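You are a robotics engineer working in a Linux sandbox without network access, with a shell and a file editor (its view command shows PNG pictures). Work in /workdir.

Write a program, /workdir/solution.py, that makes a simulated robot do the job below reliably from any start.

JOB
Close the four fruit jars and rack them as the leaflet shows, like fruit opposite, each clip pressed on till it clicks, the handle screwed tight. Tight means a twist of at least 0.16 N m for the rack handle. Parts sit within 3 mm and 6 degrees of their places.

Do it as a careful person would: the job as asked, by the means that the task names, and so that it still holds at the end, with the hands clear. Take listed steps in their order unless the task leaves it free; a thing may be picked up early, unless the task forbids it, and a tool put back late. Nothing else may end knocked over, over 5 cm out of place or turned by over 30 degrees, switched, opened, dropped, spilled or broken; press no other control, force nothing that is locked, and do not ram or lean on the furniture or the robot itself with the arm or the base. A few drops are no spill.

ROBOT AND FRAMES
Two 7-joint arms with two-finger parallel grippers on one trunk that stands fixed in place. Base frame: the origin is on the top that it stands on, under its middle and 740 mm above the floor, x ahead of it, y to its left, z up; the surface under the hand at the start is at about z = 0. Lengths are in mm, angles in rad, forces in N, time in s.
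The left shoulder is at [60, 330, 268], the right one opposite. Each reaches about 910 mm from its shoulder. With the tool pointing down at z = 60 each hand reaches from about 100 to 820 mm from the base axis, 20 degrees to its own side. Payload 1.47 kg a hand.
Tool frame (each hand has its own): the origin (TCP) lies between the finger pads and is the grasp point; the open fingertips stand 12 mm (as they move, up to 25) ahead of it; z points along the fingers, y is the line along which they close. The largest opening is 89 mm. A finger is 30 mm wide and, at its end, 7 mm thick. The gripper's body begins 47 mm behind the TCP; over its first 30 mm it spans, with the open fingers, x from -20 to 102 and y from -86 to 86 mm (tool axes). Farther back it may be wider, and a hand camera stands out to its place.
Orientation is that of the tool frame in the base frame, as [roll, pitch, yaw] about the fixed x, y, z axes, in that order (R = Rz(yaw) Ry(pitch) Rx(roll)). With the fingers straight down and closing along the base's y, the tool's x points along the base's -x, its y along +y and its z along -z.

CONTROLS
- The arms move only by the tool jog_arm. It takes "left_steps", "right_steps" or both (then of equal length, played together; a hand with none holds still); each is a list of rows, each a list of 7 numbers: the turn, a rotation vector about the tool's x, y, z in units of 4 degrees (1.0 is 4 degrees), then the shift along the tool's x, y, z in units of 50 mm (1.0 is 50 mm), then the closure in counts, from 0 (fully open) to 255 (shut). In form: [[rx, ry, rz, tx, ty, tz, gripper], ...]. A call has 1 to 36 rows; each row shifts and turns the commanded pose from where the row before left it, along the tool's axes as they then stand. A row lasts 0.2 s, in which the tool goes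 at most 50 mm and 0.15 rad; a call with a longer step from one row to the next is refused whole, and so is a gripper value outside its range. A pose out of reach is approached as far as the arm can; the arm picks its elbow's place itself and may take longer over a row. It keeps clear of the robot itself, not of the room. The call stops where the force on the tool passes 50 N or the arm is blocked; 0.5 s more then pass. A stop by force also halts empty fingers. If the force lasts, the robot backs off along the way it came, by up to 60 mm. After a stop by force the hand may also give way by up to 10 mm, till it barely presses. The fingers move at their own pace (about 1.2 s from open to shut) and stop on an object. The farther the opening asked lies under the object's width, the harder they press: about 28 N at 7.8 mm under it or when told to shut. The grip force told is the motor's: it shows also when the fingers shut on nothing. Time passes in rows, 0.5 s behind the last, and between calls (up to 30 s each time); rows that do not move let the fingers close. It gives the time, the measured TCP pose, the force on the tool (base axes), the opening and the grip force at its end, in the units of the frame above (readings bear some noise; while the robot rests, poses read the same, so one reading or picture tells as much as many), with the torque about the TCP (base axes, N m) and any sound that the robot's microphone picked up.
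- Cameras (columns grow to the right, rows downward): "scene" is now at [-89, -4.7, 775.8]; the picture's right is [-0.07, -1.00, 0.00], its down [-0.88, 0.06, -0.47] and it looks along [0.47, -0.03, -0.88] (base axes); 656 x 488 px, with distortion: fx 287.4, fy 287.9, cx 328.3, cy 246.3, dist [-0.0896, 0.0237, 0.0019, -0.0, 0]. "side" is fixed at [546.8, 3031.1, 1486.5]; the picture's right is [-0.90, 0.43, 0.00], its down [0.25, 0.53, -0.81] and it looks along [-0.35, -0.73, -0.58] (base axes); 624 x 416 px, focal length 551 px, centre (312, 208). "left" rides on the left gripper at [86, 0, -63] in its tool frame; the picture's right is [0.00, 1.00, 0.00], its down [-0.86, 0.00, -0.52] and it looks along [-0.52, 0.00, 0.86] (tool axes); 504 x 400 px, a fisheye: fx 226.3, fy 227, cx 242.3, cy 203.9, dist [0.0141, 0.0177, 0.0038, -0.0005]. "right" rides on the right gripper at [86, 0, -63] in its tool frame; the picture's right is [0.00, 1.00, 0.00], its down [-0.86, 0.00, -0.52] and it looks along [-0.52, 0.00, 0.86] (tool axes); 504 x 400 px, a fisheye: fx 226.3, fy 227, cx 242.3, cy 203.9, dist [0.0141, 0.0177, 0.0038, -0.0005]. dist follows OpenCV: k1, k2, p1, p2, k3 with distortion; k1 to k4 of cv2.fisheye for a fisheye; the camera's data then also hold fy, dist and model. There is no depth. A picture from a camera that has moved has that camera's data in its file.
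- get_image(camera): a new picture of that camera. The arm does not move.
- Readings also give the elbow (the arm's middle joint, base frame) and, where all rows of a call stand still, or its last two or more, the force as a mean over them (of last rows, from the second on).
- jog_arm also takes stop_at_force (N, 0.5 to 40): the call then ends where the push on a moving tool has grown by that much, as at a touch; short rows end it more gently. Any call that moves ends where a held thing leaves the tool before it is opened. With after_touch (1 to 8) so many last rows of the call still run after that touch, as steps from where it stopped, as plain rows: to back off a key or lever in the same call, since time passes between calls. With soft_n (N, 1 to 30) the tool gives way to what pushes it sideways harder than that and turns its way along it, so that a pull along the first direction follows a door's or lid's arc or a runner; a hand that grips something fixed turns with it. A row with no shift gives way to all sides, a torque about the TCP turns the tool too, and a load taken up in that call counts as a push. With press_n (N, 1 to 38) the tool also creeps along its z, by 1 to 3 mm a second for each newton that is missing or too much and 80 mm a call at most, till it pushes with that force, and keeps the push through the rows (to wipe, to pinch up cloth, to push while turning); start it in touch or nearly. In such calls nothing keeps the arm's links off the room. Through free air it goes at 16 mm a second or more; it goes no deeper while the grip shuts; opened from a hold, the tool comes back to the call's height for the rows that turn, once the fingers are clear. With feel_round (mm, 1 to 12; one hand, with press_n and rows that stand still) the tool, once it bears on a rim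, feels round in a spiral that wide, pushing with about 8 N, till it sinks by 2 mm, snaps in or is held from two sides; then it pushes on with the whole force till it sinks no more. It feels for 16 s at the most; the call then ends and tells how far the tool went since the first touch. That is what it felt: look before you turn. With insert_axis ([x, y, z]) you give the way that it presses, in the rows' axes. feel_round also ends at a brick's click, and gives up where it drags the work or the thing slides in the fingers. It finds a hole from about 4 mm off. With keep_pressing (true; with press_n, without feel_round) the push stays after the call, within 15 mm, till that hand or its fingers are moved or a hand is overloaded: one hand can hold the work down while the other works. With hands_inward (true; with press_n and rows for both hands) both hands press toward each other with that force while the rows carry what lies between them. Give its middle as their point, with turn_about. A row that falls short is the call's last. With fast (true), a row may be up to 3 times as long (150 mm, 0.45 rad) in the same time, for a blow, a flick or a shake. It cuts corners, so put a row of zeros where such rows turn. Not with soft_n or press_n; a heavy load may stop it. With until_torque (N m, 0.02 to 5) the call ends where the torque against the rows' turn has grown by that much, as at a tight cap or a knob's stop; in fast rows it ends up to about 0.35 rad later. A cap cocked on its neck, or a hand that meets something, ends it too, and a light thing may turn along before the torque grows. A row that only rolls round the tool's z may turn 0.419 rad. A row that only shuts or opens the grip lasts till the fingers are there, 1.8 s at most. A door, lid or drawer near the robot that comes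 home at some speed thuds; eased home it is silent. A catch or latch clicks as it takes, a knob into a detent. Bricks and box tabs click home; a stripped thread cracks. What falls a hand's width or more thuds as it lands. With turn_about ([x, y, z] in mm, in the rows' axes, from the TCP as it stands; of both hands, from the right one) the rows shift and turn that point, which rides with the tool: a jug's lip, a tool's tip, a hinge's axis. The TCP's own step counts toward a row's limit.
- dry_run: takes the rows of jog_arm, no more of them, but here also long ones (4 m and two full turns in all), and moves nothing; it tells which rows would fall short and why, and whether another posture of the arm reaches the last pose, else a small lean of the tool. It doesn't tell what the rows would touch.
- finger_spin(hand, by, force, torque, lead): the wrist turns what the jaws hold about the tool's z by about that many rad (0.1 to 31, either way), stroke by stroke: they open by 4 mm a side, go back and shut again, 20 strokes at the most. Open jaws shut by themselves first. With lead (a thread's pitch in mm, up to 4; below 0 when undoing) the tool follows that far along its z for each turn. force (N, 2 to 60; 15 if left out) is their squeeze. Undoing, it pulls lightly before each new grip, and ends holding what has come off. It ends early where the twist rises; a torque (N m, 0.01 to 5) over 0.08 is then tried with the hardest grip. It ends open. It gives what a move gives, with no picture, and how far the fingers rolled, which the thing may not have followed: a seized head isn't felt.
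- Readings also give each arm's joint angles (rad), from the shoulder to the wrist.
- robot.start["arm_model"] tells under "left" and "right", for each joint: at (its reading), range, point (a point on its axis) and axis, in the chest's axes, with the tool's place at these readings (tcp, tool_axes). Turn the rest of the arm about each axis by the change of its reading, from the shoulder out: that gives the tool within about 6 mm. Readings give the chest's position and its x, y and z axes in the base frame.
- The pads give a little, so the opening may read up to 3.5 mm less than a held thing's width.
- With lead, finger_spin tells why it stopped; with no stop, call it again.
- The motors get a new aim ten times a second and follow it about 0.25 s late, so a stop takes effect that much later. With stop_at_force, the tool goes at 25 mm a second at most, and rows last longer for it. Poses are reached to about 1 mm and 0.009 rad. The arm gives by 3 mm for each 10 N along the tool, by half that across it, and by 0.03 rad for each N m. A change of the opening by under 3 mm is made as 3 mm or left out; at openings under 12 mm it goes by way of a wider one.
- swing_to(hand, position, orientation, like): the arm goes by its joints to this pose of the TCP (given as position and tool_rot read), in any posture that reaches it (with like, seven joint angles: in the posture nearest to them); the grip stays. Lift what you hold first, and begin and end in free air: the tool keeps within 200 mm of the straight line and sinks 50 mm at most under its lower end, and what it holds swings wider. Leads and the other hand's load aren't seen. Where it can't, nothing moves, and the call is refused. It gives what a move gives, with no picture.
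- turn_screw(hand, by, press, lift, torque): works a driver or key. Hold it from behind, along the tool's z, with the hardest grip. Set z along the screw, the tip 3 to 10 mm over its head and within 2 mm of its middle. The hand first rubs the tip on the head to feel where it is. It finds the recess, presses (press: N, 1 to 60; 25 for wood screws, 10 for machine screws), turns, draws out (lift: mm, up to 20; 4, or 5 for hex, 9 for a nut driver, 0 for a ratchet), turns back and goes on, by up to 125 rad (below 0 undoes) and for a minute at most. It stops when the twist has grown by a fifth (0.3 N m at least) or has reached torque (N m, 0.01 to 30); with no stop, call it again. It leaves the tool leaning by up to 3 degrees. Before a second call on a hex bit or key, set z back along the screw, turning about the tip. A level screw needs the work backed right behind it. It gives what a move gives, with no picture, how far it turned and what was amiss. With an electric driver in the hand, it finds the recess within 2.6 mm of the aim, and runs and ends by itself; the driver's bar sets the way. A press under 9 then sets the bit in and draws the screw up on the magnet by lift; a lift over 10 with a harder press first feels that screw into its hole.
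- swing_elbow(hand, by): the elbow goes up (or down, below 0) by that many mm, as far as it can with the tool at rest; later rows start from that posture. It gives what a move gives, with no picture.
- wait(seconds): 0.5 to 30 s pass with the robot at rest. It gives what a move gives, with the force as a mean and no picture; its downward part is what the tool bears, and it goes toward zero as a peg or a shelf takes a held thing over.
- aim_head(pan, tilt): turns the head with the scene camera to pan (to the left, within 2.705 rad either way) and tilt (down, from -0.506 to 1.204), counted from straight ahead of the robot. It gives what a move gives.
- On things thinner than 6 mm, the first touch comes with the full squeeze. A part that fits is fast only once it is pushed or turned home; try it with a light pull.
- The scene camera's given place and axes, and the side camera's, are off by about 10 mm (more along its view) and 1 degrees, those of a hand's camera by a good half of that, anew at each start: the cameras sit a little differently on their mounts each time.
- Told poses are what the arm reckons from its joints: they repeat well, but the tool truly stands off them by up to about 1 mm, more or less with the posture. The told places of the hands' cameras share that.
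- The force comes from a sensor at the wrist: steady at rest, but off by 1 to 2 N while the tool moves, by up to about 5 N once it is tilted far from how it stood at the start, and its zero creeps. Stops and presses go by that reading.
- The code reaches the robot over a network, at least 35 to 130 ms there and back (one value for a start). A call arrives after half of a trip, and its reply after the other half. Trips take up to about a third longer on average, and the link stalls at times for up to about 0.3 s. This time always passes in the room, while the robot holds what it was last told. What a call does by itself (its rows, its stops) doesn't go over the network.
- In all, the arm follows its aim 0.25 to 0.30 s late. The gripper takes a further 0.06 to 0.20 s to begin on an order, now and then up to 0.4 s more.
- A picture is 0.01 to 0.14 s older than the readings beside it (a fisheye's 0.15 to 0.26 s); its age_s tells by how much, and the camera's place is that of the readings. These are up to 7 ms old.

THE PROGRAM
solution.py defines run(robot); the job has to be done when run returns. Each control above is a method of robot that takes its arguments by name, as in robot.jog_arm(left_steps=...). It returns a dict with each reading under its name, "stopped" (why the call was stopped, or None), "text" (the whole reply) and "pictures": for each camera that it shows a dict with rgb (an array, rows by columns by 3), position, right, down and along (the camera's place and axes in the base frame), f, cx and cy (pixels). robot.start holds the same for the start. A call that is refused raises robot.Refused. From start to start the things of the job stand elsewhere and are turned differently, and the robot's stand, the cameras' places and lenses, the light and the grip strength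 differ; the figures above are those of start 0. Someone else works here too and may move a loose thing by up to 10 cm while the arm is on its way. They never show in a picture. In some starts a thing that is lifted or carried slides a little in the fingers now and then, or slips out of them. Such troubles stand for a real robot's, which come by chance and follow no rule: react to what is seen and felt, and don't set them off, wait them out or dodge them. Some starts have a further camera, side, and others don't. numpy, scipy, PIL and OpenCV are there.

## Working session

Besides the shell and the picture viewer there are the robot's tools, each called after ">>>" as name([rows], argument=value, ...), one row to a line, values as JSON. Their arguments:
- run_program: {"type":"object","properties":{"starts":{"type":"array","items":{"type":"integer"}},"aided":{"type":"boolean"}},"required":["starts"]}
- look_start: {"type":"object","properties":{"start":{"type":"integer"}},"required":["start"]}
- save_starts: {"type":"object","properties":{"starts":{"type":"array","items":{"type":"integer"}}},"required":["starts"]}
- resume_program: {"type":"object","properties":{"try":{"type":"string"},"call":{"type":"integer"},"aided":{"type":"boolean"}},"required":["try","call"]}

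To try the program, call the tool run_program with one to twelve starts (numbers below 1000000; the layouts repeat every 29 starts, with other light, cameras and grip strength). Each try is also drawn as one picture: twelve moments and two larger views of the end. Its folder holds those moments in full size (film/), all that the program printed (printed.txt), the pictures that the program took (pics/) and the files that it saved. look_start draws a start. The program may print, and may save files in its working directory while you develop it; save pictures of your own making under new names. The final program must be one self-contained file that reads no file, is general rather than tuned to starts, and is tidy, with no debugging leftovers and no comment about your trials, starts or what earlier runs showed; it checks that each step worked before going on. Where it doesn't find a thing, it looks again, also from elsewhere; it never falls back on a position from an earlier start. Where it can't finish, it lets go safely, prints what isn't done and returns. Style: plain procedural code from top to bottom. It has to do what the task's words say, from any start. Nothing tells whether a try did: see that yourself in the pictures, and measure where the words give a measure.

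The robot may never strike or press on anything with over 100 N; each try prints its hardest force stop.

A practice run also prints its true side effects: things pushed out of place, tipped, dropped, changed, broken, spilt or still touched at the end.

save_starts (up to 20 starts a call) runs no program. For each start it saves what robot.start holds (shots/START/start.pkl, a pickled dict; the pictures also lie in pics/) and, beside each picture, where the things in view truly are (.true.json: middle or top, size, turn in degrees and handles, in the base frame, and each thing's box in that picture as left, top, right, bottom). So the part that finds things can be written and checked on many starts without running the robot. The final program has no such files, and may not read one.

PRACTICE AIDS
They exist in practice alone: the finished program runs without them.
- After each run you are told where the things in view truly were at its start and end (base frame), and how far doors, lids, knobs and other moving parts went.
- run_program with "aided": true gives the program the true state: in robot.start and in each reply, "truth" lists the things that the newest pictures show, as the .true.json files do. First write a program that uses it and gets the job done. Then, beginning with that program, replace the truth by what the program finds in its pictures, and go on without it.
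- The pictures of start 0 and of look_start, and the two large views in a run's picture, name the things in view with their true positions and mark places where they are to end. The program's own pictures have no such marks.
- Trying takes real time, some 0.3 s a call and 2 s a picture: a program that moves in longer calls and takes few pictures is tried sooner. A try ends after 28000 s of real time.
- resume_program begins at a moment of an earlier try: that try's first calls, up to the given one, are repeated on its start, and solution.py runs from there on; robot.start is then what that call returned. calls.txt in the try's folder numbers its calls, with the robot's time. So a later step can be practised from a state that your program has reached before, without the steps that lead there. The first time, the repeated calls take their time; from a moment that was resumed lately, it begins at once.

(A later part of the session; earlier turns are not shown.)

```bash
cd /workdir && cat src/p4_parts.py
```

```text
# ---------------------------------------------------------------- round parts

def greenness(view):
    return view["colour"][..., 1] / -0.2


def paleness(view):
    return view["colour"][..., 2] / -0.2


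def lid_green(view):
    return np.minimum(ramp(view["colour"][..., 1], -0.18, -0.28), ramp(view["colour"][..., 2], -0.6, -0.5))


def cherry_red(view):
    return np.minimum(ramp(view["colour"][..., 1], 0.1, 0.4), ramp(view["colour"][..., 2], -0.02, -0.15))


def plum_yellow(view):
    return np.minimum(ramp(view["colour"][..., 2], 0.15, 0.45), ramp(view["colour"][..., 1], 0.35, 0.2))


def ring_orange(view):
    return np.minimum(ramp(view["colour"][..., 1], 0.12, 0.5), ramp(view["colour"][..., 2], -0.2, -0.08))


def bar_blue(view):
    red, yellow = view["colour"][..., 1], view["colour"][..., 2]
    return np.minimum(ramp(yellow, -0.42, -0.62), ramp(red, -0.18, -0.3))


# Per kind: the colour that gives it away, the height of that, the radii it fills and those it leaves bare.
MARKS = {"cherry": (cherry_red, 62, (0, 17), (33, 46)), "plum": (plum_yellow, 62, (0, 17), (33, 46)),
         "lid": (lid_green, 10, (0, 25), (34, 44)), "ring": (ring_orange, 19, (23, 28), (0, 17))}
# Per kind, its round edges: a colour, whether that lies inside (1) or outside (-1), a weight, and the circles
# (radius, height) of which the edge is the outline (1) or the gap that they leave (-1).
FLANGE = (greenness, 1, 0.4, 1, [(29, 55), (29, 60), (22, 70)])
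MOUTH = [(19.5, 60.5), (19.5, 70)]
RIMS = {"cherry": [FLANGE, (cherry_red, 1, 0.6, -1, MOUTH)],
        "plum": [FLANGE, (plum_yellow, 1, 0.6, -1, MOUTH)],
        "lid": [(greenness, 1, 1.0, 1, [(28.2, 12.7)])],
        "ring": [(ring_orange, 1, 0.5, 1, [(28.8, 1), (28.8, 4)]), (ring_orange, -1, 0.5, -1, [(23.5, 1), (23.5, 4)])],
        "plate": [(paleness, 1, 1.0, 1, [(97, 0), (97, 5)])],
        "foot": [(paleness, 1, 1.0, 1, [(10.5, 12.5)])]}


def spot_round(views, kind):
    """Rough places of the loose parts of a kind, with scores, the likeliest first."""
    colour, height, filled, bare = MARKS[kind]
    grid = bench_grid((-60, 760), (-850, 700), 3, height)
    image = mosaic(views, colour, grid)
    score = (disc_mean(image, 3, *filled) - disc_mean(image, 3, *bare)) * on_bench(grid, 5)
    return peaks(score, grid, 0.2, 30)


def rim_score(views, rims, centre):
    """A function that tells how well these round edges fit the views for rows of (x, y, z)."""
    normals, probes = circle(1, 0, 60), []
    for view in views:
        for colour, inside, weight, outline, circles in rims:
            radii, heights = np.array(circles, float).T
            eye = camera_pose(view)[0] - centre - heights.mean() * UP
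            chosen = (outline * (radii - np.outer((normals @ eye - radii.mean()) / eye[2], heights))).argmax(1)
            edge = normals * radii[chosen, None] + heights[chosen, None] * UP
            blur = np.linalg.norm(eye) / 230
            sides = [np.concatenate([edge + normals * sign * k * blur for k in (1.0, 2.2)]) for sign in (-inside, inside)]
            probes.append((view, colour(view), *sides, weight / len(views)))

    def score(places):
        return sum(weight * mean_seen(np.clip(sample(view, places[:, None] + inner, image)
                                              - sample(view, places[:, None] + outer, image), -0.3, 1))
                   for view, image, inner, outer, weight in probes)

    return score


def best_views(views, centre, count):
    """The views that show what lies about a point best: from near by and with little in the way."""
    hidden = [np.isnan(sample(view, centre + circle(25, 0, 12))[:, 0]).mean() for view in views]
    costs = [np.linalg.norm(view["place"] - centre) * (1 + 2 * share) for view, share in zip(views, hidden)]
    return [views[i] for i in np.argsort(costs) if hidden[i] < 0.7][:count]


def fit_round(views, kind, start, reach, rise=0):
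    """A round part with the middle of its underside within reach of start, and a score for the fit."""
    views = best_views(views, start + 55 * UP * (kind in JARS), 3) or views[:1]
    at, score = best_fit(rim_score(views, RIMS[kind], start), start, (reach, reach, rise), (1.5, 1.5, 3))
    return {"kind": kind, "at": at, "score": score}


def arches(radius, xs, span):
    """Points on top of a jar that lies along x with its flange at x = 0, up to span degrees from its crest."""
    return np.array([(x, 0, 28) + radius * heading(90 + angle)[[2, 0, 1]]
                     for x in xs for angle in range(-span, span + 1, 15)])


def fit_fallen_jar(views, start, reach, spread):
    """A jar on its side near the pose start (its flange's x and y, its mouth's bearing), as a part with a score."""
    views = best_views(views, at_height(start, 30), 3) or views[:1]
    glass = np.r_[arches(28, (-1, 2), 75), arches(22, (6, 9), 45)]
    beside = np.r_[arches(26, (-6, -8, -16), 45), [(x, y, 28) for x in (-2, 0, 2) for y in (-35, -33, 33, 35)],
                   arches(24, (26,), 60)]
    body = arches(24, (-15, -25, -35, -45), 45)
    images = [(view, np.clip(greenness(view), 0, 1), ramp(np.linalg.norm(view["colour"][..., 1:], axis=-1), 0.08, 0.2))
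              for view in views]

    def score(poses):
        seen = lambda view, points, image: mean_seen(sample(view, laid_out(points, poses), image))
        return sum(seen(view, glass, green) - seen(view, beside, green) + 0.4 * (seen(view, body, strange) - 1)
                   for view, green, strange in images) / len(views)

    best, fit = best_fit(score, start, (reach, reach, spread), (3, 3, 10))
    yellow = np.concatenate([sample(view, laid_out(body, best[None])[0])[:, 2] for view in views])
    return {"kind": JARS[int((yellow > 0.05).mean() > 0.15)], "at": at_height(best, 0), "yaw": best[2],
            "standing": False, "score": fit}


def spot_fallen_jars(views):
    """The jars that lie on their sides, the clearest first."""
    grid = bench_grid((-60, 760), (-850, 700), 3, 46)
    glass = disc_mean(mosaic(views, greenness, grid), 3, 0, 9)
    places = [place for place, _ in peaks(glass * on_bench(grid), grid, 0.4, 21)
              if all(apart(place, part["at"]) > (100 if part["kind"] == "rack" else 36) for part in world["parts"])]
    jars = [fit_fallen_jar(views, at_height(place, 0), 15, 180) for place in places[:25]]
    upright = lambda jar: fit_round(views, jar["kind"], jar["at"] - 18 * heading(jar["yaw"]), 15)["score"] > 0.4
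    return sorted((jar for jar in jars if jar["score"] > 0.5 and not upright(jar)), key=lambda jar: -jar["score"])


# ---------------------------------------------------------------- straight edges: the clips and the board

LIGHT_AND_WARMTH = np.array([(1, 0), (0, 0.5), (0, 1)], np.float32)


def edge_field(views, grid):
    """Per grid cell, how clearly edges run there in the views, with their doubled angle, as a complex number."""
    step = grid[1, 0, 0] - grid[0, 0, 0]
    total, weights = np.zeros(grid.shape[:2], np.complex64), np.zeros(grid.shape[:2], np.float32)
    for view in views:
        offset = camera_pose(view)[0] - grid
        distance = np.linalg.norm(offset, axis=-1)
        image = cv2.GaussianBlur(sample(view, grid) @ LIGHT_AND_WARMTH, (0, 0), 0.5 / step)
        slope = (cv2.Sobel(image, -1, 0, 1) + 1j * cv2.Sobel(image, -1, 1, 0)) / (8 * step)
        size = np.linalg.norm(slope, axis=-1) + 1e-6
        weight = np.isfinite(size) * np.minimum(230 / distance, 1.2) ** 3 * (offset[..., 2] / distance) ** 2
        total += weight * np.nan_to_num((slope ** 2).sum(-1) * (1 / (size * (size + 0.03))))
        weights += weight
    return ndimage.gaussian_filter(total / np.maximum(weights, 0.4), 0.7 / step)


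def strokes(corners, z, mirrored=True):
    """A bent line as strokes: their points about 2 mm apart, and the doubled angle of their normal."""
    result = []
    for side in (1, -1) if mirrored else (1,):
        line = np.array([(side * x, y, z) for x, y in corners], float)
        for a, b in zip(line, line[1:]):
            count = max(int(apart(a, b) / 2), 2)
            result.append((a + (np.arange(count)[:, None] + 0.5) / count * (b - a),
                           -np.exp(2j * np.radians(bearing(b - a)))))
    return result


# A clip's own frame: its length along x. Lying, its hump points along y from the top plate at y = 0.
CLIP_LYING = strokes([(0, 13), (6.7, 12.5), (6.7, 0), (29.5, 0), (29.8, -26)], 16)
CLIP_STANDING = (strokes([(7, 8), (29.5, 8), (29.5, -8), (7, -8)], 29)
                 + strokes([(0, 8), (6.7, 8), (6.7, -8), (0, -8)], 41.5))
BOARD_EDGE = strokes([(85, 92), (85, -128), (0, -128)], 8) + strokes([(20, 92), (85, 92)], 8)


def stroke_score(views, model, centre, reach, step, lift=0):
    """A function that tells how well the strokes fit the views for rows of (x, y, yaw)."""
    xs, ys = (centre[0] - reach, centre[0] + reach), (centre[1] - reach, centre[1] + reach)
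    fields = {z: edge_field(views, bench_grid(xs, ys, step, z + lift)) for z in {p[0, 2] for p, _ in model}}
    lengths = np.sqrt([len(points) for points, _ in model])

    def score(poses):
        fits = []
        for points, normal in model:
            cells = (laid_out(points, poses)[..., :2] - (xs[0], ys[0])) / step
            edges = ndimage.map_coordinates(fields[points[0, 2]], cells.transpose(2, 0, 1), order=1).mean(1)
            fits.append((edges * np.conj(normal * np.exp(2j * np.radians(poses[:, 2])))).real)
        fits = np.array(fits)
        mean = lengths @ fits / lengths.sum()
        return 0.4 * mean + 0.6 * lengths @ np.minimum(fits, mean) / lengths.sum()

    return score


def spot_strokes(views, model, grid, yaws):
    """Poses (x, y, yaw) at which the strokes may lie in the grid, the likeliest first."""
    step = grid[1, 0, 0] - grid[0, 0, 0]
    heights = {points[0, 2] for points, _ in model}
    fields = {z: edge_field(views, grid + z * UP) for z in heights}
    half, scores = int(45 / step), []
    for yaw in yaws:
        score = 0
        for z in heights:
            kernel = np.zeros((2 * half + 1, 2 * half + 1), np.complex64)
            for points, normal in model:
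                cells = np.round(points @ turn(UP, yaw).T / step).astype(int) + half
                if points[0, 2] == z:
                    np.add.at(kernel, (cells[:, 0], cells[:, 1]), normal * np.exp(2j * np.radians(yaw)))
            score += sum(cv2.filter2D(part(fields[z]).copy(), -1, part(kernel).copy()) for part in (np.real, np.imag))
        scores.append(score / sum(len(points) for points, _ in model))
    best = np.max(scores, 0) * on_bench(grid, -15) * (np.linalg.norm(grid - world["rack"]["at"], axis=-1) > 100)
    cells = np.dstack([grid[..., :2], np.array(yaws)[np.argmax(scores, 0)]])
    return [cell for cell, _ in peaks(best, cells, 0.08, 10)]


def fit_clip(views, start, standing, reach, lift=0):
    """A clip near the pose start (x, y, yaw) and that far above the bench, as a part with a score."""
    near = best_views(views, at_height(start, lift + 16), 4) or views[:1]
    score = stroke_score(near, CLIP_STANDING if standing else CLIP_LYING, start, 50 + reach, 0.6, lift)
    best, fit = best_fit(score, start, (reach, reach, 2 * reach), (1.5, 1.5, 3))
    return {"kind": "clip", "at": at_height(best, lift), "yaw": best[2], "standing": standing, "score": fit}


def clip_middle(clip):
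    return clip["at"] - (0 if clip["standing"] else 7.5) * heading(clip["yaw"] + 90)


def spot_clips(views, xs, ys, lifts):
    """The clips that lie or stand within these bounds and at these heights, the clearest first."""
    found = []
    for lift in lifts:
        for standing, model, yaws in ((False, CLIP_LYING, range(0, 360, 6)), (True, CLIP_STANDING, range(0, 180, 6))):
            starts = spot_strokes(views, model, bench_grid(xs, ys, 1.5, lift), yaws)
            found += [fit_clip(views, start, standing, 3.1, lift) for start in starts[:16]]
    clips = []
    for clip in sorted(found, key=lambda clip: -clip["score"]):
        if all(apart(clip_middle(clip), clip_middle(known)) > 30 for known in clips):
            clips.append(clip)
    return clips


def fit_board(views, rings):
    """The board that four rings lie on in a square, as a part; None where they don't."""
    places = np.array([ring["at"] for ring in rings])
    if len(places) != 4 or np.ptp(np.linalg.norm(places - places.mean(0), axis=1)) > 15:
        return None
    middle = places.mean(0)
    yaw = np.degrees(np.angle(-(((places - middle) @ (1, 1j, 0)) ** 4).sum())) / 4
    score = stroke_score(views, BOARD_EDGE, middle, 175, 1.5)
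    fits = [best_fit(score, (*middle[:2], yaw + quarter), (4, 4, 0), (2, 2, 2), 1) for quarter in range(0, 360, 90)]
    best, _ = max(fits, key=lambda fit: fit[1])
    return {"kind": "board", "at": at_height(best, 0), "yaw": best[2]}


# ---------------------------------------------------------------- the handle

def blue_blob(view, near, reach):
    """The blue bar in the level plane through near: its middle there and its bearing, or None."""
    grid = bench_grid((near[0] - reach, near[0] + reach), (near[1] - reach, near[1] + reach), 0.7, near[2])
    blue = sample(view, grid, bar_blue(view))
    labels, count = ndimage.label(ndimage.binary_closing(blue > 0.4, iterations=3))
    if not count:
        return None
    blob = ndimage.binary_fill_holes(labels == np.bincount(labels.ravel())[1:].argmax() + 1)
    fringe = ndimage.binary_dilation(blob, iterations=2)
    cut = np.isnan(blue[fringe]).sum() > 25 or fringe.sum() > fringe[1:-1, 1:-1].sum()
    if cut or not 650 < blob.sum() * 0.49 < 2300:
        return None
    return grid[blob].mean(0), bearing(np.linalg.eigh(np.cov(grid[blob][:, :2].T))[1][:, 1])


def spot_handle(views):
    """The handle as a part, whether it lies or stands; None if the views don't show it."""
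    found = []
    for height in (10, 25, 60, 100, HANDLE_LENGTH):
        grid = bench_grid((-60, 760), (-850, 700), 3, height)
        blue = mean_seen(np.array([sample(view, grid, bar_blue(view)) for view in views]), 0, 2 / len(views))
        found += peaks(disc_mean(blue, 3, 0, 20) * on_bench(grid, -25), grid, 0.15, 40)[:2]
    for place, _ in sorted(found, key=lambda peak: -peak[1]):
        handle = fit_handle(views, place)
        if handle and handle["score"] > 0.12:
            return handle
    return None


def fit_handle(views, near):
    """The handle with its bar near that point, as a part; None unless two views show the bar."""
    blobs = [(view, blue_blob(view, near, 70)) for view in views]
    blobs = [(view, camera_pose(view)[0], *blob) for view, blob in blobs if blob]
    blobs = sorted(blobs, key=lambda blob: np.linalg.norm(blob[1] - near))[:4]
    if len(blobs) < 2:
        return None
    across = [(np.eye(3) - np.outer(unit(p - eye), unit(p - eye))) / np.sum((p - eye) ** 2) for _, eye, p, _ in blobs]
    steady = np.diag([0, 0, 2e-8])
    bar = np.linalg.solve(sum(across) + steady, sum(a @ blob[1] for a, blob in zip(across, blobs)) + steady @ near)
    handle = {"kind": "handle", "at": bar, "yaw": blobs[0][3], "standing": bar[2] > HANDLE_LENGTH - 10, "score": 1.0}
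    if handle["standing"]:
        return {**handle, "at": at_height(bar, HANDLE_LENGTH), "stem": -UP}
    lengths = np.arange(14, HANDLE_LENGTH - 1, 2.5)
    radii = np.where(lengths > HANDLE_LENGTH - 14, 10.5, 5)[:, None]

    def score(angles):
        yaw, pitch = np.radians(angles.T)
        stems = np.c_[np.cos(yaw) * np.cos(pitch), np.sin(yaw) * np.cos(pitch), np.sin(pitch)][:, None]
        line, total = bar + lengths[:, None] * stems, 0
        for view, eye, _, _ in blobs:
            sides, pale = unit(np.cross(stems, eye - line)), paleness(view)
            for sign in (-1, 1):
                inner, outer = (sample(view, line + sign * sides * (radii + k), pale) for k in (-1.6, 1.6))
                total += mean_seen(np.clip(inner - outer, -0.5, 1))
        return total / (2 * len(blobs)) - (line[:, -1, 2] < 5)

    fits = [best_fit(score, (handle["yaw"] + side, 0), (12, 30), (1.5, 1.5)) for side in (-90, 90)]
    (yaw, pitch), fit = max(fits, key=lambda fit: fit[1])
    return {**handle, "stem": heading(yaw) * np.cos(np.radians(pitch)) + UP * np.sin(np.radians(pitch)), "score": fit}


# ---------------------------------------------------------------- what is in the way

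def posts_of(part):
    """Upright cylinders (x, y, radius, top) that hold a part."""
    kind, (x, y, z) = part["kind"], part["at"]
    if kind == "rack":
        return [(x, y, 97, 19), (x, y, 11, STUD_TOP)] + [
            (*socket[:2], 29, SEATS[stack[-1]] + HEIGHTS[stack[-1]])
            for socket, stack in zip(sockets(), part["stacks"]) if stack]
    if kind == "board":
        return [(*(part["at"] + 96 * heading(part["yaw"] - 90))[:2], 5, 22)]
    if kind == "clip":
        model = CLIP_STANDING if part["standing"] else CLIP_LYING
        points = np.concatenate([points[::2] for points, _ in model]) @ turn(UP, part["yaw"]).T + part["at"]
        return [(px, py, 2.5, top) for px, py, top in points]
    if kind == "handle":
        bar = [(part["at"] + k * heading(part["yaw"]), 10) for k in range(-21, 22, 7)]
        stem = [(part["at"] + k * part["stem"], 6 if k < 120 else 12) for k in range(14, 130, 7)]
        return [(p[0], p[1], radius, p[2] + radius) for p, radius in bar + stem]
    if not part.get("standing", True):
        middles = np.array([(along, side, 0) for along in (-45, -23, -1) for side in (-15, 15)])
        return [(px, py, 16, 58) for px, py, _ in part["at"] + middles @ turn(UP, part["yaw"]).T]
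    return [(x, y, 29, z + HEIGHTS[kind])]


def solids_of(part):
    """The board and its rails as boxes, each the rows (normal, offset) of its faces."""
    if part["kind"] != "board":
        return []
    normals = np.array([heading(part["yaw"] + quarter) for quarter in range(0, 360, 90)] + [UP])
    boxes = [(85, 92, 85, 128, 8)] + [(76, y + 4, 76, 4 - y, 16) for y in (-61, -29, 29, 61)]
    return [np.c_[normals, normals @ part["at"] + box] for box in boxes]


def bare_wood(view):
    """1 where a view shows the plain bench, 0 where it shows anything else."""
    light, red, yellow = cv2.split(cv2.GaussianBlur(np.nan_to_num(view["colour"]), (0, 0), 1.0))
    slope = np.hypot(cv2.Sobel(light, -1, 1, 0), cv2.Sobel(light, -1, 0, 1)) / 8
    thing = ((np.abs(red - 0.015) > 0.145) | (np.abs(yellow - 0.035) > 0.185) | (slope > 0.05)).astype(np.uint8)
    thing = cv2.morphologyEx(thing, cv2.MORPH_CLOSE, cv2.getStructuringElement(cv2.MORPH_ELLIPSE, (11, 11)))
    blank = cv2.dilate(np.isnan(view["colour"][..., 0]).astype(np.uint8), np.ones((9, 9))) > 0
    return np.where(blank, np.nan, 1 - thing).astype(np.float32)


def map_clutter(views, slack):
    """Carve out of the space over the bench all that some view sees through; the rest is clutter."""
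    grid = bench_grid(*CLUTTER_AREA, CELL)
    corner, heights = grid[0, 0, :2], np.arange(CELL / 2, 290, CELL)
    bare, hidden = (np.zeros((len(heights), *grid.shape[:2]), np.float32) for _ in range(2))
    posts = np.concatenate([FIXED_POSTS] + [posts_of(part) for part in world["parts"]])
    for view in views:
        eye = camera_pose(view)[0]
        image = sample(view, grid, bare_wood(view))
        image[ndimage.binary_dilation(image < 0.7, np.ones((2 * slack + 1,) * 2))] = 0
        known = ~on_bench(grid, 8) | (np.linalg.norm(grid - eye, axis=-1) > 1.9 * eye[2])
        for x, y, radius, top in posts:
            for scale in eye[2] / (eye[2] - np.linspace(0, min(top, eye[2] - 60), int(top / 20) + 2)):
                middle = eye[:2] + ((x, y) - eye[:2]) * scale
                known |= np.linalg.norm(grid[..., :2] - middle, axis=-1) < radius * scale + 8 + 2 * CELL * slack
        for planes in [planes for part in world["parts"] for planes in solids_of(part)]:
            known |= (grid @ planes[:4, :3].T - planes[:4, 3]).max(-1) < 14 + 2 * CELL * slack
        image[known & ~(image > 0.7)] = np.nan
        for level, z in enumerate(heights[heights < eye[2] - 40]):
            scale = eye[2] / (eye[2] - z)
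            row, column = (corner - eye[:2]) * (scale - 1) / CELL
            seen = cv2.warpAffine(image, np.array([[scale, 0, column], [0, scale, row]]), image.shape[::-1],
                                  flags=cv2.INTER_NEAREST | cv2.WARP_INVERSE_MAP, borderValue=np.nan)
            bare[level] += seen > 0.7
            hidden[level] += seen <= 0.7
    solid = (hidden >= 3) & (bare <= 0.15 * hidden) & on_bench(grid, 8)
    labels, _ = ndimage.label(ndimage.binary_dilation(solid), np.ones((3, 3, 3)))
    solid &= np.isin(labels, np.flatnonzero(np.bincount(labels[0].ravel()) >= 25))
    world["heights"] = (solid * (heights[:, None, None] + CELL / 2)).max(0)
    clear_clutter([])


def clear_clutter(parts):
    """Drop low clutter that has turned out to be these parts, and work out the distances to the rest."""
    grid, heights = bench_grid(*CLUTTER_AREA, CELL), world["heights"]
    for part in parts:
        for x, y, radius, top in posts_of(part):
            heights[(np.linalg.norm(grid[..., :2] - (x, y), axis=-1) < radius + 28) & (heights < top + 70)] = 0
    free = np.arange(0, 360, CELL) > heights[..., None] - 1e-3
    free[0, 0, 0] = False
    world["clutter"] = (ndimage.distance_transform_edt(free) * CELL - CELL / 2).astype(np.float32)
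```

```bash
cd /workdir && cat src/p5_survey.py src/p7_job.py
```

```text
# ---------------------------------------------------------------- looking about

def other(hand):
    return HANDS[hand == "left"]


def park(hand):
    """Hold a hand high up on its own side, out of the other's way."""
    side = 1 if hand == "left" else -1
    options = [{"p": np.array([x, side * y, 440.0]), "r": turn(UP, yaw) @ DOWN, "back": 0 * UP, "opening": OPEN,
                "cost": (x + 650 - y) / 150}
               for x in (60, 170, 280) for y in (360, 420, 500, 650) for yaw in range(0, 360, 60)
               if np.hypot(x - 60, y - 330) > 200]
    hover_at(hand, rank_poses(hand, options, least=35), "its resting place")
    state[hand]["rest"] = joints(hand)


def take_turn(hand):
    """Let this hand be the one that works; the other one rests."""
    if state["working"] != hand:
        park(other(hand))
        state["working"] = hand


def about(yaw, spread, cost=0.0):
    return [(yaw + change, cost + abs(change) / 40) for change in range(-spread, spread + 1, 20)]


def look_at(hand, target, distance, yaws, tilts=(10, 0, 20)):
    """A view of the target from about that far, in a list; empty where the arm can't get there."""
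    take_turn(hand)
    options = []
    for yaw, yaw_cost in yaws:
        for rank, tilt in enumerate(tilts):
            r = turn(UP, yaw) @ DOWN @ turn((0, 1, 0), tilt)
            options.append({"p": np.array(target) - r @ (distance * SIGHT_LINE + CAMERA_AT), "r": r, "back": 0 * UP,
                            "opening": reading(hand, "grip_width"), "cost": yaw_cost + 0.7 * rank})
    try:
        hover_at(hand, rank_poses(hand, options, least=12), "a viewpoint")
    except Trouble:
        return []
    return [take_view(hand)]


def look_round(hand, target, distance):
    """Views of a place from three sides."""
    return [blank_leaflets(view) for yaw in (180, 60, -60)
            for view in look_at(hand, target + 30 * heading(yaw), distance, about(yaw, 40), (10, 0, 20, -20, -35))]


def overview():
    """Views of the bench from above everything on it, each hand taking its own half."""
    far = 130 - world["bench"]["edge"]
    spots = {"left": [(240, 420), (430, 400), (430, 130), (230, 130)],
             "right": [(200, far), (500, far), (430, -130), (230, -130)]}
    views = []
    for hand in HANDS:
        grip(hand, OPEN)
        for x, y in spots[hand]:
            views += look_at(hand, (x, y, 0), 440, about(180, 60) + about(0, 60, 0.5))
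    return views


def calibrate(hand):
    """Look at the empty rack from all round, and so learn how the hand's camera sits."""
    rack, views = world["rack"], []
    for yaw, aside, distance, tilts in ((180, 60, 230, (10, 20)), (110, -70, 260, (0, 10)), (30, 0, 200, (20, 10)),
                                        (-50, 70, 260, (0, 10)), (-120, -50, 220, (20, 10))):
        views += look_at(hand, rack["at"] + aside * heading(yaw + 90), distance, about(yaw, 40), tilts + (-20, -35))
    if not views:
        raise Trouble("the rack is out of this hand's sight")
    found, _ = fit_holes(views[0], (*rack["at"][:2], 0), (25, 25, 45))
    for _ in range(2):
        state[hand]["mount"], found, misfit = fit_mount(views, found)
    if misfit > 0.6:
        state[hand]["mount"] = np.zeros(6)
        raise Trouble("the views of the rack don't agree")
    rack.update(at=at_height(found, 0), yaw=found[2])
    return views


# ---------------------------------------------------------------- keeping track of the parts

def parts_of(kind):
    return [part for part in world["parts"] if part["kind"] == kind]


def forget(*parts):
    world["parts"] = [known for known in world["parts"] if not any(known is part for part in parts)]


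def still_needed(kind):
    return (2 if kind in JARS else 4) - sum(stack.count(kind) for stack in world["rack"]["stacks"])


def in_rack(part):
    return any(apart(part["at"], socket) < 35 and stack for socket, stack in zip(sockets(), world["rack"]["stacks"]))


def find_rounds(views, kind):
    """The loose round parts of a kind that the views show, the clearest first."""
    found = []
    for place, _ in spot_round(views, kind)[:9]:
        part = fit_round(views, kind, at_height(place, 0), 8)
        raised = fit_round(views, kind, at_height(place, 15), 8, 9)
        if raised["score"] > part["score"] + (0 if kind == "ring" else 0.1):
            part = raised
        if part["score"] > 0.25 and not in_rack(part) and all(apart(part["at"], f["at"]) > 30 for f in found):
            found.append(part)
    found.sort(key=lambda part: -part["score"])
    if kind in JARS and sum(part["score"] > 0.4 for part in found) < still_needed(kind):
        for jar in [jar for jar in spot_fallen_jars(views) if jar["kind"] == kind][:1]:
            found = [jar] + [part for part in found if apart(part["at"], jar["at"]) > 50]
    return found[:still_needed(kind)]


def take_stock(views):
    """Work out anew from views of the whole bench where the loose parts, bar the clips, and the clutter are."""
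    views = [blank_leaflets(view) for view in views]
    forget(*(part for kind in (*MARKS, "handle") for part in parts_of(kind)))
    for kind in MARKS:
        world["parts"] += find_rounds(views, kind)
    found = [spot_handle(views)] + ([] if parts_of("board") else [fit_board(views, parts_of("ring"))])
    world["parts"] += [part for part in found if part]
    map_clutter(views, 0)


def see_rack(views, reach):
    """Refit the rack's pose near where it was; tells whether the views show it there."""
    rack = world["rack"]
    plate = rim_score(views, RIMS["plate"], rack["at"])
    centre, clear = best_fit(plate, rack["at"], (reach, reach, 0), (2, 2, 2), 1)
    if clear < 0.2:
        return False
    empty = [hole for k, stack in enumerate(rack["stacks"]) if not stack for hole in HOLES[5 * k:5 * k + 5]]
    holes = [hole_score(view, np.array(empty)) for view in views if empty]
    tops = [(k, stack[:3][-1]) for k, stack in enumerate(rack["stacks"]) if stack]
    rims = [(at_height(SOCKETS[k], SEATS[kind])[None], rim_score(views, RIMS[kind], sockets()[k])) for k, kind in tops]

    def score(poses):
        return (plate(poses * (1, 1, 0)) + sum(fit(poses) for fit in holes) * len(empty) / 10 / len(views)
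                + sum(fit(laid_out(seat, poses)[:, 0]) for seat, fit in rims) / 4)

    best, _ = best_fit(score, (*centre[:2], rack["yaw"]), (2, 2, 2 * reach), (1, 1, 2))
    before = np.array([*rack["at"][:2], rack["yaw"]])
    if np.abs(best - before).max() < 3:
        best = (best + before) / 2
    rack.update(at=at_height(best, 0), yaw=best[2])
    return True


def find_rack(views):
    """Put the rack where these views show it, wherever that is."""
    place = spot_rack(views)
    if place is None:
        raise Trouble("the rack doesn't show")
    world["rack"]["at"] = at_height(place, 0)


def survey():
    """Map the room, find the rack, learn how the cameras sit, and find the parts."""
    views = overview()
    map_room(views)
    find_rack(views)
    map_clutter([blank_leaflets({**view, "colour": view["colour"].copy()}) for view in views], 1)
    for hand in HANDS[::-1]:
        if not state[hand]["mount"].any():
            calibrate(hand)
    map_room(views)
    take_stock(views)
    search_for("clip", False)


def survey_clips(xs, ys, lifts):
    """Look closely at a stretch of the bench for the clips, which hardly show from afar."""
    views = []
    for row, y in enumerate(np.linspace(*ys, int((ys[1] - ys[0]) / 190) + 2)):
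        for x in np.linspace(*xs, int((xs[1] - xs[0]) / 200) + 2)[::(-1) ** row]:
            if on_bench(np.array([x, y, 0]), -40):
                views += look_at("right" if y < 150 else "left", (x, y, 0), 230, [(a, 0) for a in range(0, 360, 30)])
    note_clips([blank_leaflets(view) for view in views], (xs[0] - 170, xs[1] + 170), (ys[0] - 120, ys[1] + 150), lifts)


def note_clips(views, xs, ys, lifts):
    """Add the clips that the views show within these bounds to the known parts."""
    for clip in spot_clips(views, xs, ys, lifts):
        known = [apart(clip_middle(clip), clip_middle(part)) < 30 for part in parts_of("clip")]
        if clip["score"] > 0.34 and not any(known) and len(known) < still_needed("clip"):
            world["parts"].append(clip)
    clear_clutter(parts_of("clip"))


def search_for(kind, thorough):
    """Look for loose parts of a kind where none is known."""
    if kind != "clip":
        views = overview()
        if not see_rack(best_views(views, world["rack"]["at"], 3), 10):
            find_rack(views)
        take_stock(views)
        return
    survey_clips((170, 540), (90 - world["bench"]["edge"], -100), (0, 8, 16) if thorough else (0,))
    if thorough:
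        survey_clips((170, 500), (80, 400), (0,))


def search_near(kind, place):
    """Look round a place for a part that is no longer where it was."""
    views = look_round(state["working"], at_height(place, 0), 240 if kind == "clip" else 330)
    if views and kind == "clip":
        note_clips(views, (place[0] - 170, place[0] + 170), (place[1] - 170, place[1] + 170), (0, 8, 16))
    elif views:
        found = [spot_handle(views)] if kind == "handle" else find_rounds(views, kind)
        for part in found:
            if part and apart(part["at"], place) < 250 and all(
                    apart(part["at"], known["at"]) > 30 for known in parts_of(kind)):
                world["parts"].append(part)
                clear_clutter([part])


# ---------------------------------------------------------------- the steps of the job

def without_load(view):
    """A copy of a view in which the thing in the fingers is blanked out."""
    p, r = view["pose"]
    centres, radii = place_balls(state[view["hand"]]["load"]["balls"], p[None], r[None])
    colour = view["colour"].copy()
    colour[covered(view, centres[0], radii + 2)] = np.nan
    return {**view, "colour": colour}


def bring_to_rack(hand, kind, socket, extra_cost=lambda q: 0):
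    """Bring the load over its place in the rack, and return that place as it is seen from there."""
    for _ in range(3):
        before = world["rack"]["at"]
        number = carry_to(hand, rack_places(kind, socket), "the rack", extra_cost)
        view = without_load(take_view(hand))
        if not see_rack([view], 10):
            views = [without_load(view) for view in look_round(hand, before, 380)]
            find_rack(views)
            see_rack(views, 20)
        elif apart(before, world["rack"]["at"]) < 6:
            at, rot, _ = rack_places(kind, socket)[number]
            if kind in ("ring", "lid", "clip"):
                top = world["rack"]["stacks"][socket][-1]
                seen = fit_round([view], top, at_height(at, SEATS[top]), 4.6)
                at = at + 0.75 * at_height(seen["at"] - at, 0) * (seen["score"] > 0.3)
            return at, rot
    raise Trouble("the rack doesn't stay put")


def check_seat(hand, kind, at):
    """See that a round part sits where it was put; if it doesn't, it counts as loose again."""
    def sits(views):
        seen = fit_round(views, kind, at, 6)
        return seen["score"] > (0.25 if kind in JARS else 0.4) and apart(seen["at"], at) < 3.5

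    if sits([take_view(hand)]):
        return
    views = look_round(hand, at, 220)
    if not views or sits(views):
        return
    part = fit_round(views, kind, at + 6 * UP, 15, 9)
    if part["score"] < 0.25:
        miss(kind, at, "doesn't show in its place")
    world["parts"].append({**part, "tries": -1})
    raise Trouble(f"the {kind} doesn't sit right")


def add_round(kind, socket):
    """Put a jar into a socket, or a ring or a lid onto the jar in it."""
    hand = fetch(kind, socket)
    at, rot = bring_to_rack(hand, kind, socket)
    if kind != "ring":
        seat_load(hand, at, rot, 1.6)
    elif touch_down(hand, at, rot, 14) > 5:
        raise Trouble("something is in the ring's way")
    let_go(hand, 17 if kind == "ring" else 72)
    check_seat(hand, kind, at_height(at, SEATS[kind]))
    world["rack"]["stacks"][socket].append(kind)


def press_home(hand, rest, across):
    """Press the clip down until it clicks; if it doesn't, nudge it sideways and press again."""
    state["heard"] = False
    for nudge in (1.5, -3, 4.5, -6, 3):
        for _ in range(40):
            push = np.array(reading(hand, "force")) - rest
            stopped = shift(hand, at_height(0.15 * push, -1.5 if push[2] < 38 else -0.7))["stopped"]
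            if state["heard"] or stopped or push[2] > 45:
                break
        glide(hand, pose(hand)[0])
        if state["heard"]:
            return
        shift(hand, nudge * across)
    holds = shift(hand, 7 * UP, step=2.0)[f"{hand}_force"][2] < rest[2] - 1.4
    if not holds:
        raise Trouble("the clip doesn't click")
    feel(hand, -9 * UP, 5)


def add_clip(kind, socket):
    """Press a clip onto the lid in a socket, lying the way the leaflet shows."""
    hand = fetch(kind, socket)
    at, rot = bring_to_rack(hand, kind, socket)
    rest = np.array(reading(hand, "force"))
    if not any(touch_down(hand, at + aside * rot[:, 0], rot, 42) < 20 for aside in (0, 2.5, -2.5, 5, -5)):
        raise Trouble("the clip won't go over the lid")
    press_home(hand, rest, rot[:, 1])
    world["rack"]["stacks"][socket].append(kind)
    let_go(hand, 30)


def wrist_room(hand, q):
    """How many degrees the tool can still turn clockwise, seen from above, on the wrist alone."""
    arm = state[hand]["arm"]
    return float(np.degrees(2.75 - q[6] * np.sign(arm["axes"][6] @ arm["tool"][:, 2])))


def spin(hand, degrees, step=8.0, **options):
    """Turn the tool clockwise about the handle's axis; tells whether the turn was stopped."""
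    (p, r), pivot = state[hand]["aim"], world["pivot"]
    n = int(np.ceil(abs(degrees) / step))
    rows = [[*(-UP @ r * degrees / n / 4).tolist(), 0, 0, 0, counts(state[hand]["opening"])]] * n
    reply = command("jog_arm", **{f"{hand}_steps": rows}, turn_about=(at_height(pivot - p, 0) @ r).tolist(), **options)
    swung = turn(UP, -degrees)
    state[hand]["aim"] = (at_height(pivot + swung @ (p - pivot), pose(hand)[0][2]), swung @ r)
    if reply["stopped"]:
        state[hand]["aim"] = pose(hand)
    return bool(reply["stopped"])


def see_foot(hand):
    """Work out from the place of its foot how the handle leans in the fingers."""
    load, (p, r) = state[hand]["load"], pose(hand)
    foot = fit_round([take_view(hand)], "foot", p + r @ load["at"], 6)
    if foot["score"] > 0.4:
        at, bar = (foot["at"] - p) @ r, load["at"] + HANDLE_LENGTH * load["rot"][:, 2]
        lean = Rotation.align_vectors([unit(bar * (1, 0, 1) - at)], [load["rot"][:, 2]])[0].as_matrix()
        state[hand]["load"] = seated(load, at, lean @ load["rot"])


def start_handle():
    """Set the handle on the stud in the rack's middle, and turn it until it has taken the thread."""
    hand = fetch("handle", None)
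    see_foot(hand)
    at, rot = bring_to_rack(hand, "handle", None, lambda q: abs(wrist_room(hand, q) - 300) / 30)
    hanging = reading(hand, "force")[2]
    seat_load(hand, at, rot, 1.3)
    p, r = state[hand]["aim"]
    world["pivot"] = p + r @ state[hand]["load"]["at"]
    spin(hand, min(280, wrist_room(hand, joints(hand))), press_n=4, until_torque=0.09)
    rest = state[hand]["aim"][0]
    if not any(shift(hand, UP)[f"{hand}_force"][2] < hanging - 3.5 for _ in range(6)):
        raise Trouble("the handle hasn't taken the thread")
    glide(hand, rest)
    state[hand]["load"] = state["retreat"] = None
    world["handle"] = "started"


def screw_down(hand):
    """Turn the handle half a turn at a grip until it is tight."""
    for _ in range(12):
        grip(hand, 86)
        slack, (p, r) = reading(hand, "moment")[2], pose(hand)
        glide(hand, at_height(world["pivot"], p[2]), turn(UP, bearing(-r[:, 0])) @ DOWN)
        if wrist_room(hand, joints(hand)) < 150:
            spin(hand, -180)
        settle(hand, at_height(world["pivot"], p[2]), state[hand]["aim"][1])
        if abs(grip(hand, 0) - 18.4) > 3.5:
            world["handle"] = "loose"
            let_go(hand, 86)
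            miss("handle", world["pivot"], "has come off the stud")
        if spin(hand, min(180, wrist_room(hand, joints(hand))), 5.0, press_n=4, until_torque=0.09):
            for _ in range(14):
                spin(hand, 3, press_n=6)
                if reading(hand, "moment")[2] - slack >= 0.24:
                    return
    raise Trouble("the handle doesn't come tight")


def add_handle():
    if world["handle"] == "loose":
        start_handle()
    hand = state["working"]
    screw_down(hand)
    world["handle"] = "tight"
    p, r = pose(hand)
    world["parts"].append(part_at("handle", at_height(p, 17), turn(UP, bearing(r[:, 0]))))
    let_go(hand, 60)


# ---------------------------------------------------------------- the job

def recover():
    """Get the working hand free and empty, with what it held set down, and look for what is missing."""
    hand = state["working"]
    state[hand]["aim"] = pose(hand)
    if state["retreat"] is not None:
        retreat, state["retreat"] = state["retreat"], None
        glide(hand, retreat, step=12.0)
    load = state[hand]["load"]
    if load:
        p, r = pose(hand)
        part = part_at(load["kind"], p + r @ load["at"], r @ load["rot"])
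        set_down(hand, free_spots(part, part["standing"]))
    if state["missing"]:
        missing, state["missing"] = state["missing"], None
        grip(hand, OPEN)
        search_near(*missing)


def persist(step, *arguments):
    """Do a step, starting it over when something goes wrong; tells whether it got done."""
    for attempt in range(9):
        try:
            if attempt:
                recover()
            step(*arguments)
            return True
        except (Trouble, Missing) as trouble:
            print(f"Starting a step over: {trouble}.")
    return False


def begin(robot):
    """Take over the robot's state, and get a first idea of the room from the pictures at the start."""
    state.update(robot=robot, reading=robot.start, working=None, retreat=None, missing=None, heard=False)
    for hand in HANDS:
        state[hand] = {"arm": load_arm(robot.start, hand), "aim": pose(hand), "rest": joints(hand),
                       "opening": OPEN, "load": None, "mount": np.zeros(6)}
    map_room([make_view(hand, robot.start["pictures"][hand]) for hand in HANDS])
    rack = {"kind": "rack", "at": np.array([300.0, -150, 0]), "yaw": 0.0, "stacks": [[], [], [], []]}
    world.update({"rack": rack, "parts": [rack], "handle": "loose", "failed grips": [],
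                  "heights": np.full(bench_grid(*CLUTTER_AREA, CELL).shape[:2], 150.0)})
    clear_clutter([])


def assemble():
    """Work through the leaflet's steps, up to one that can't be done."""
    for layer, kinds in enumerate(LAYERS):
        for socket, kind in enumerate(kinds):
            if len(world["rack"]["stacks"][socket]) == layer:
                if not persist(add_clip if kind == "clip" else add_round, kind, socket):
                    return
    persist(add_handle)


def stand_down():
    """Put down whatever is still held, open the fingers and take the hand clear."""
    hand = state["working"]
    state["missing"] = None
    if not persist(recover) and state[hand]["load"]:
        for _ in range(8):
            if feel(hand, -70 * UP, 3):
                break
    if state[hand]["load"] or world["handle"] == "started":
        let_go(hand, 80)
    park(hand)


def run(robot):
    begin(robot)
    if persist(survey):
        assemble()
    persist(stand_down)
    for layer, kinds in enumerate(LAYERS):
        for kind, stack in zip(kinds, world["rack"]["stacks"]):
            if len(stack) <= layer:
                print(f"Not done: a {kind}{' jar' * (kind in JARS)} is not in its place.")
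    if world["handle"] != "tight":
        print("Not done: the handle is not screwed tight.")
```

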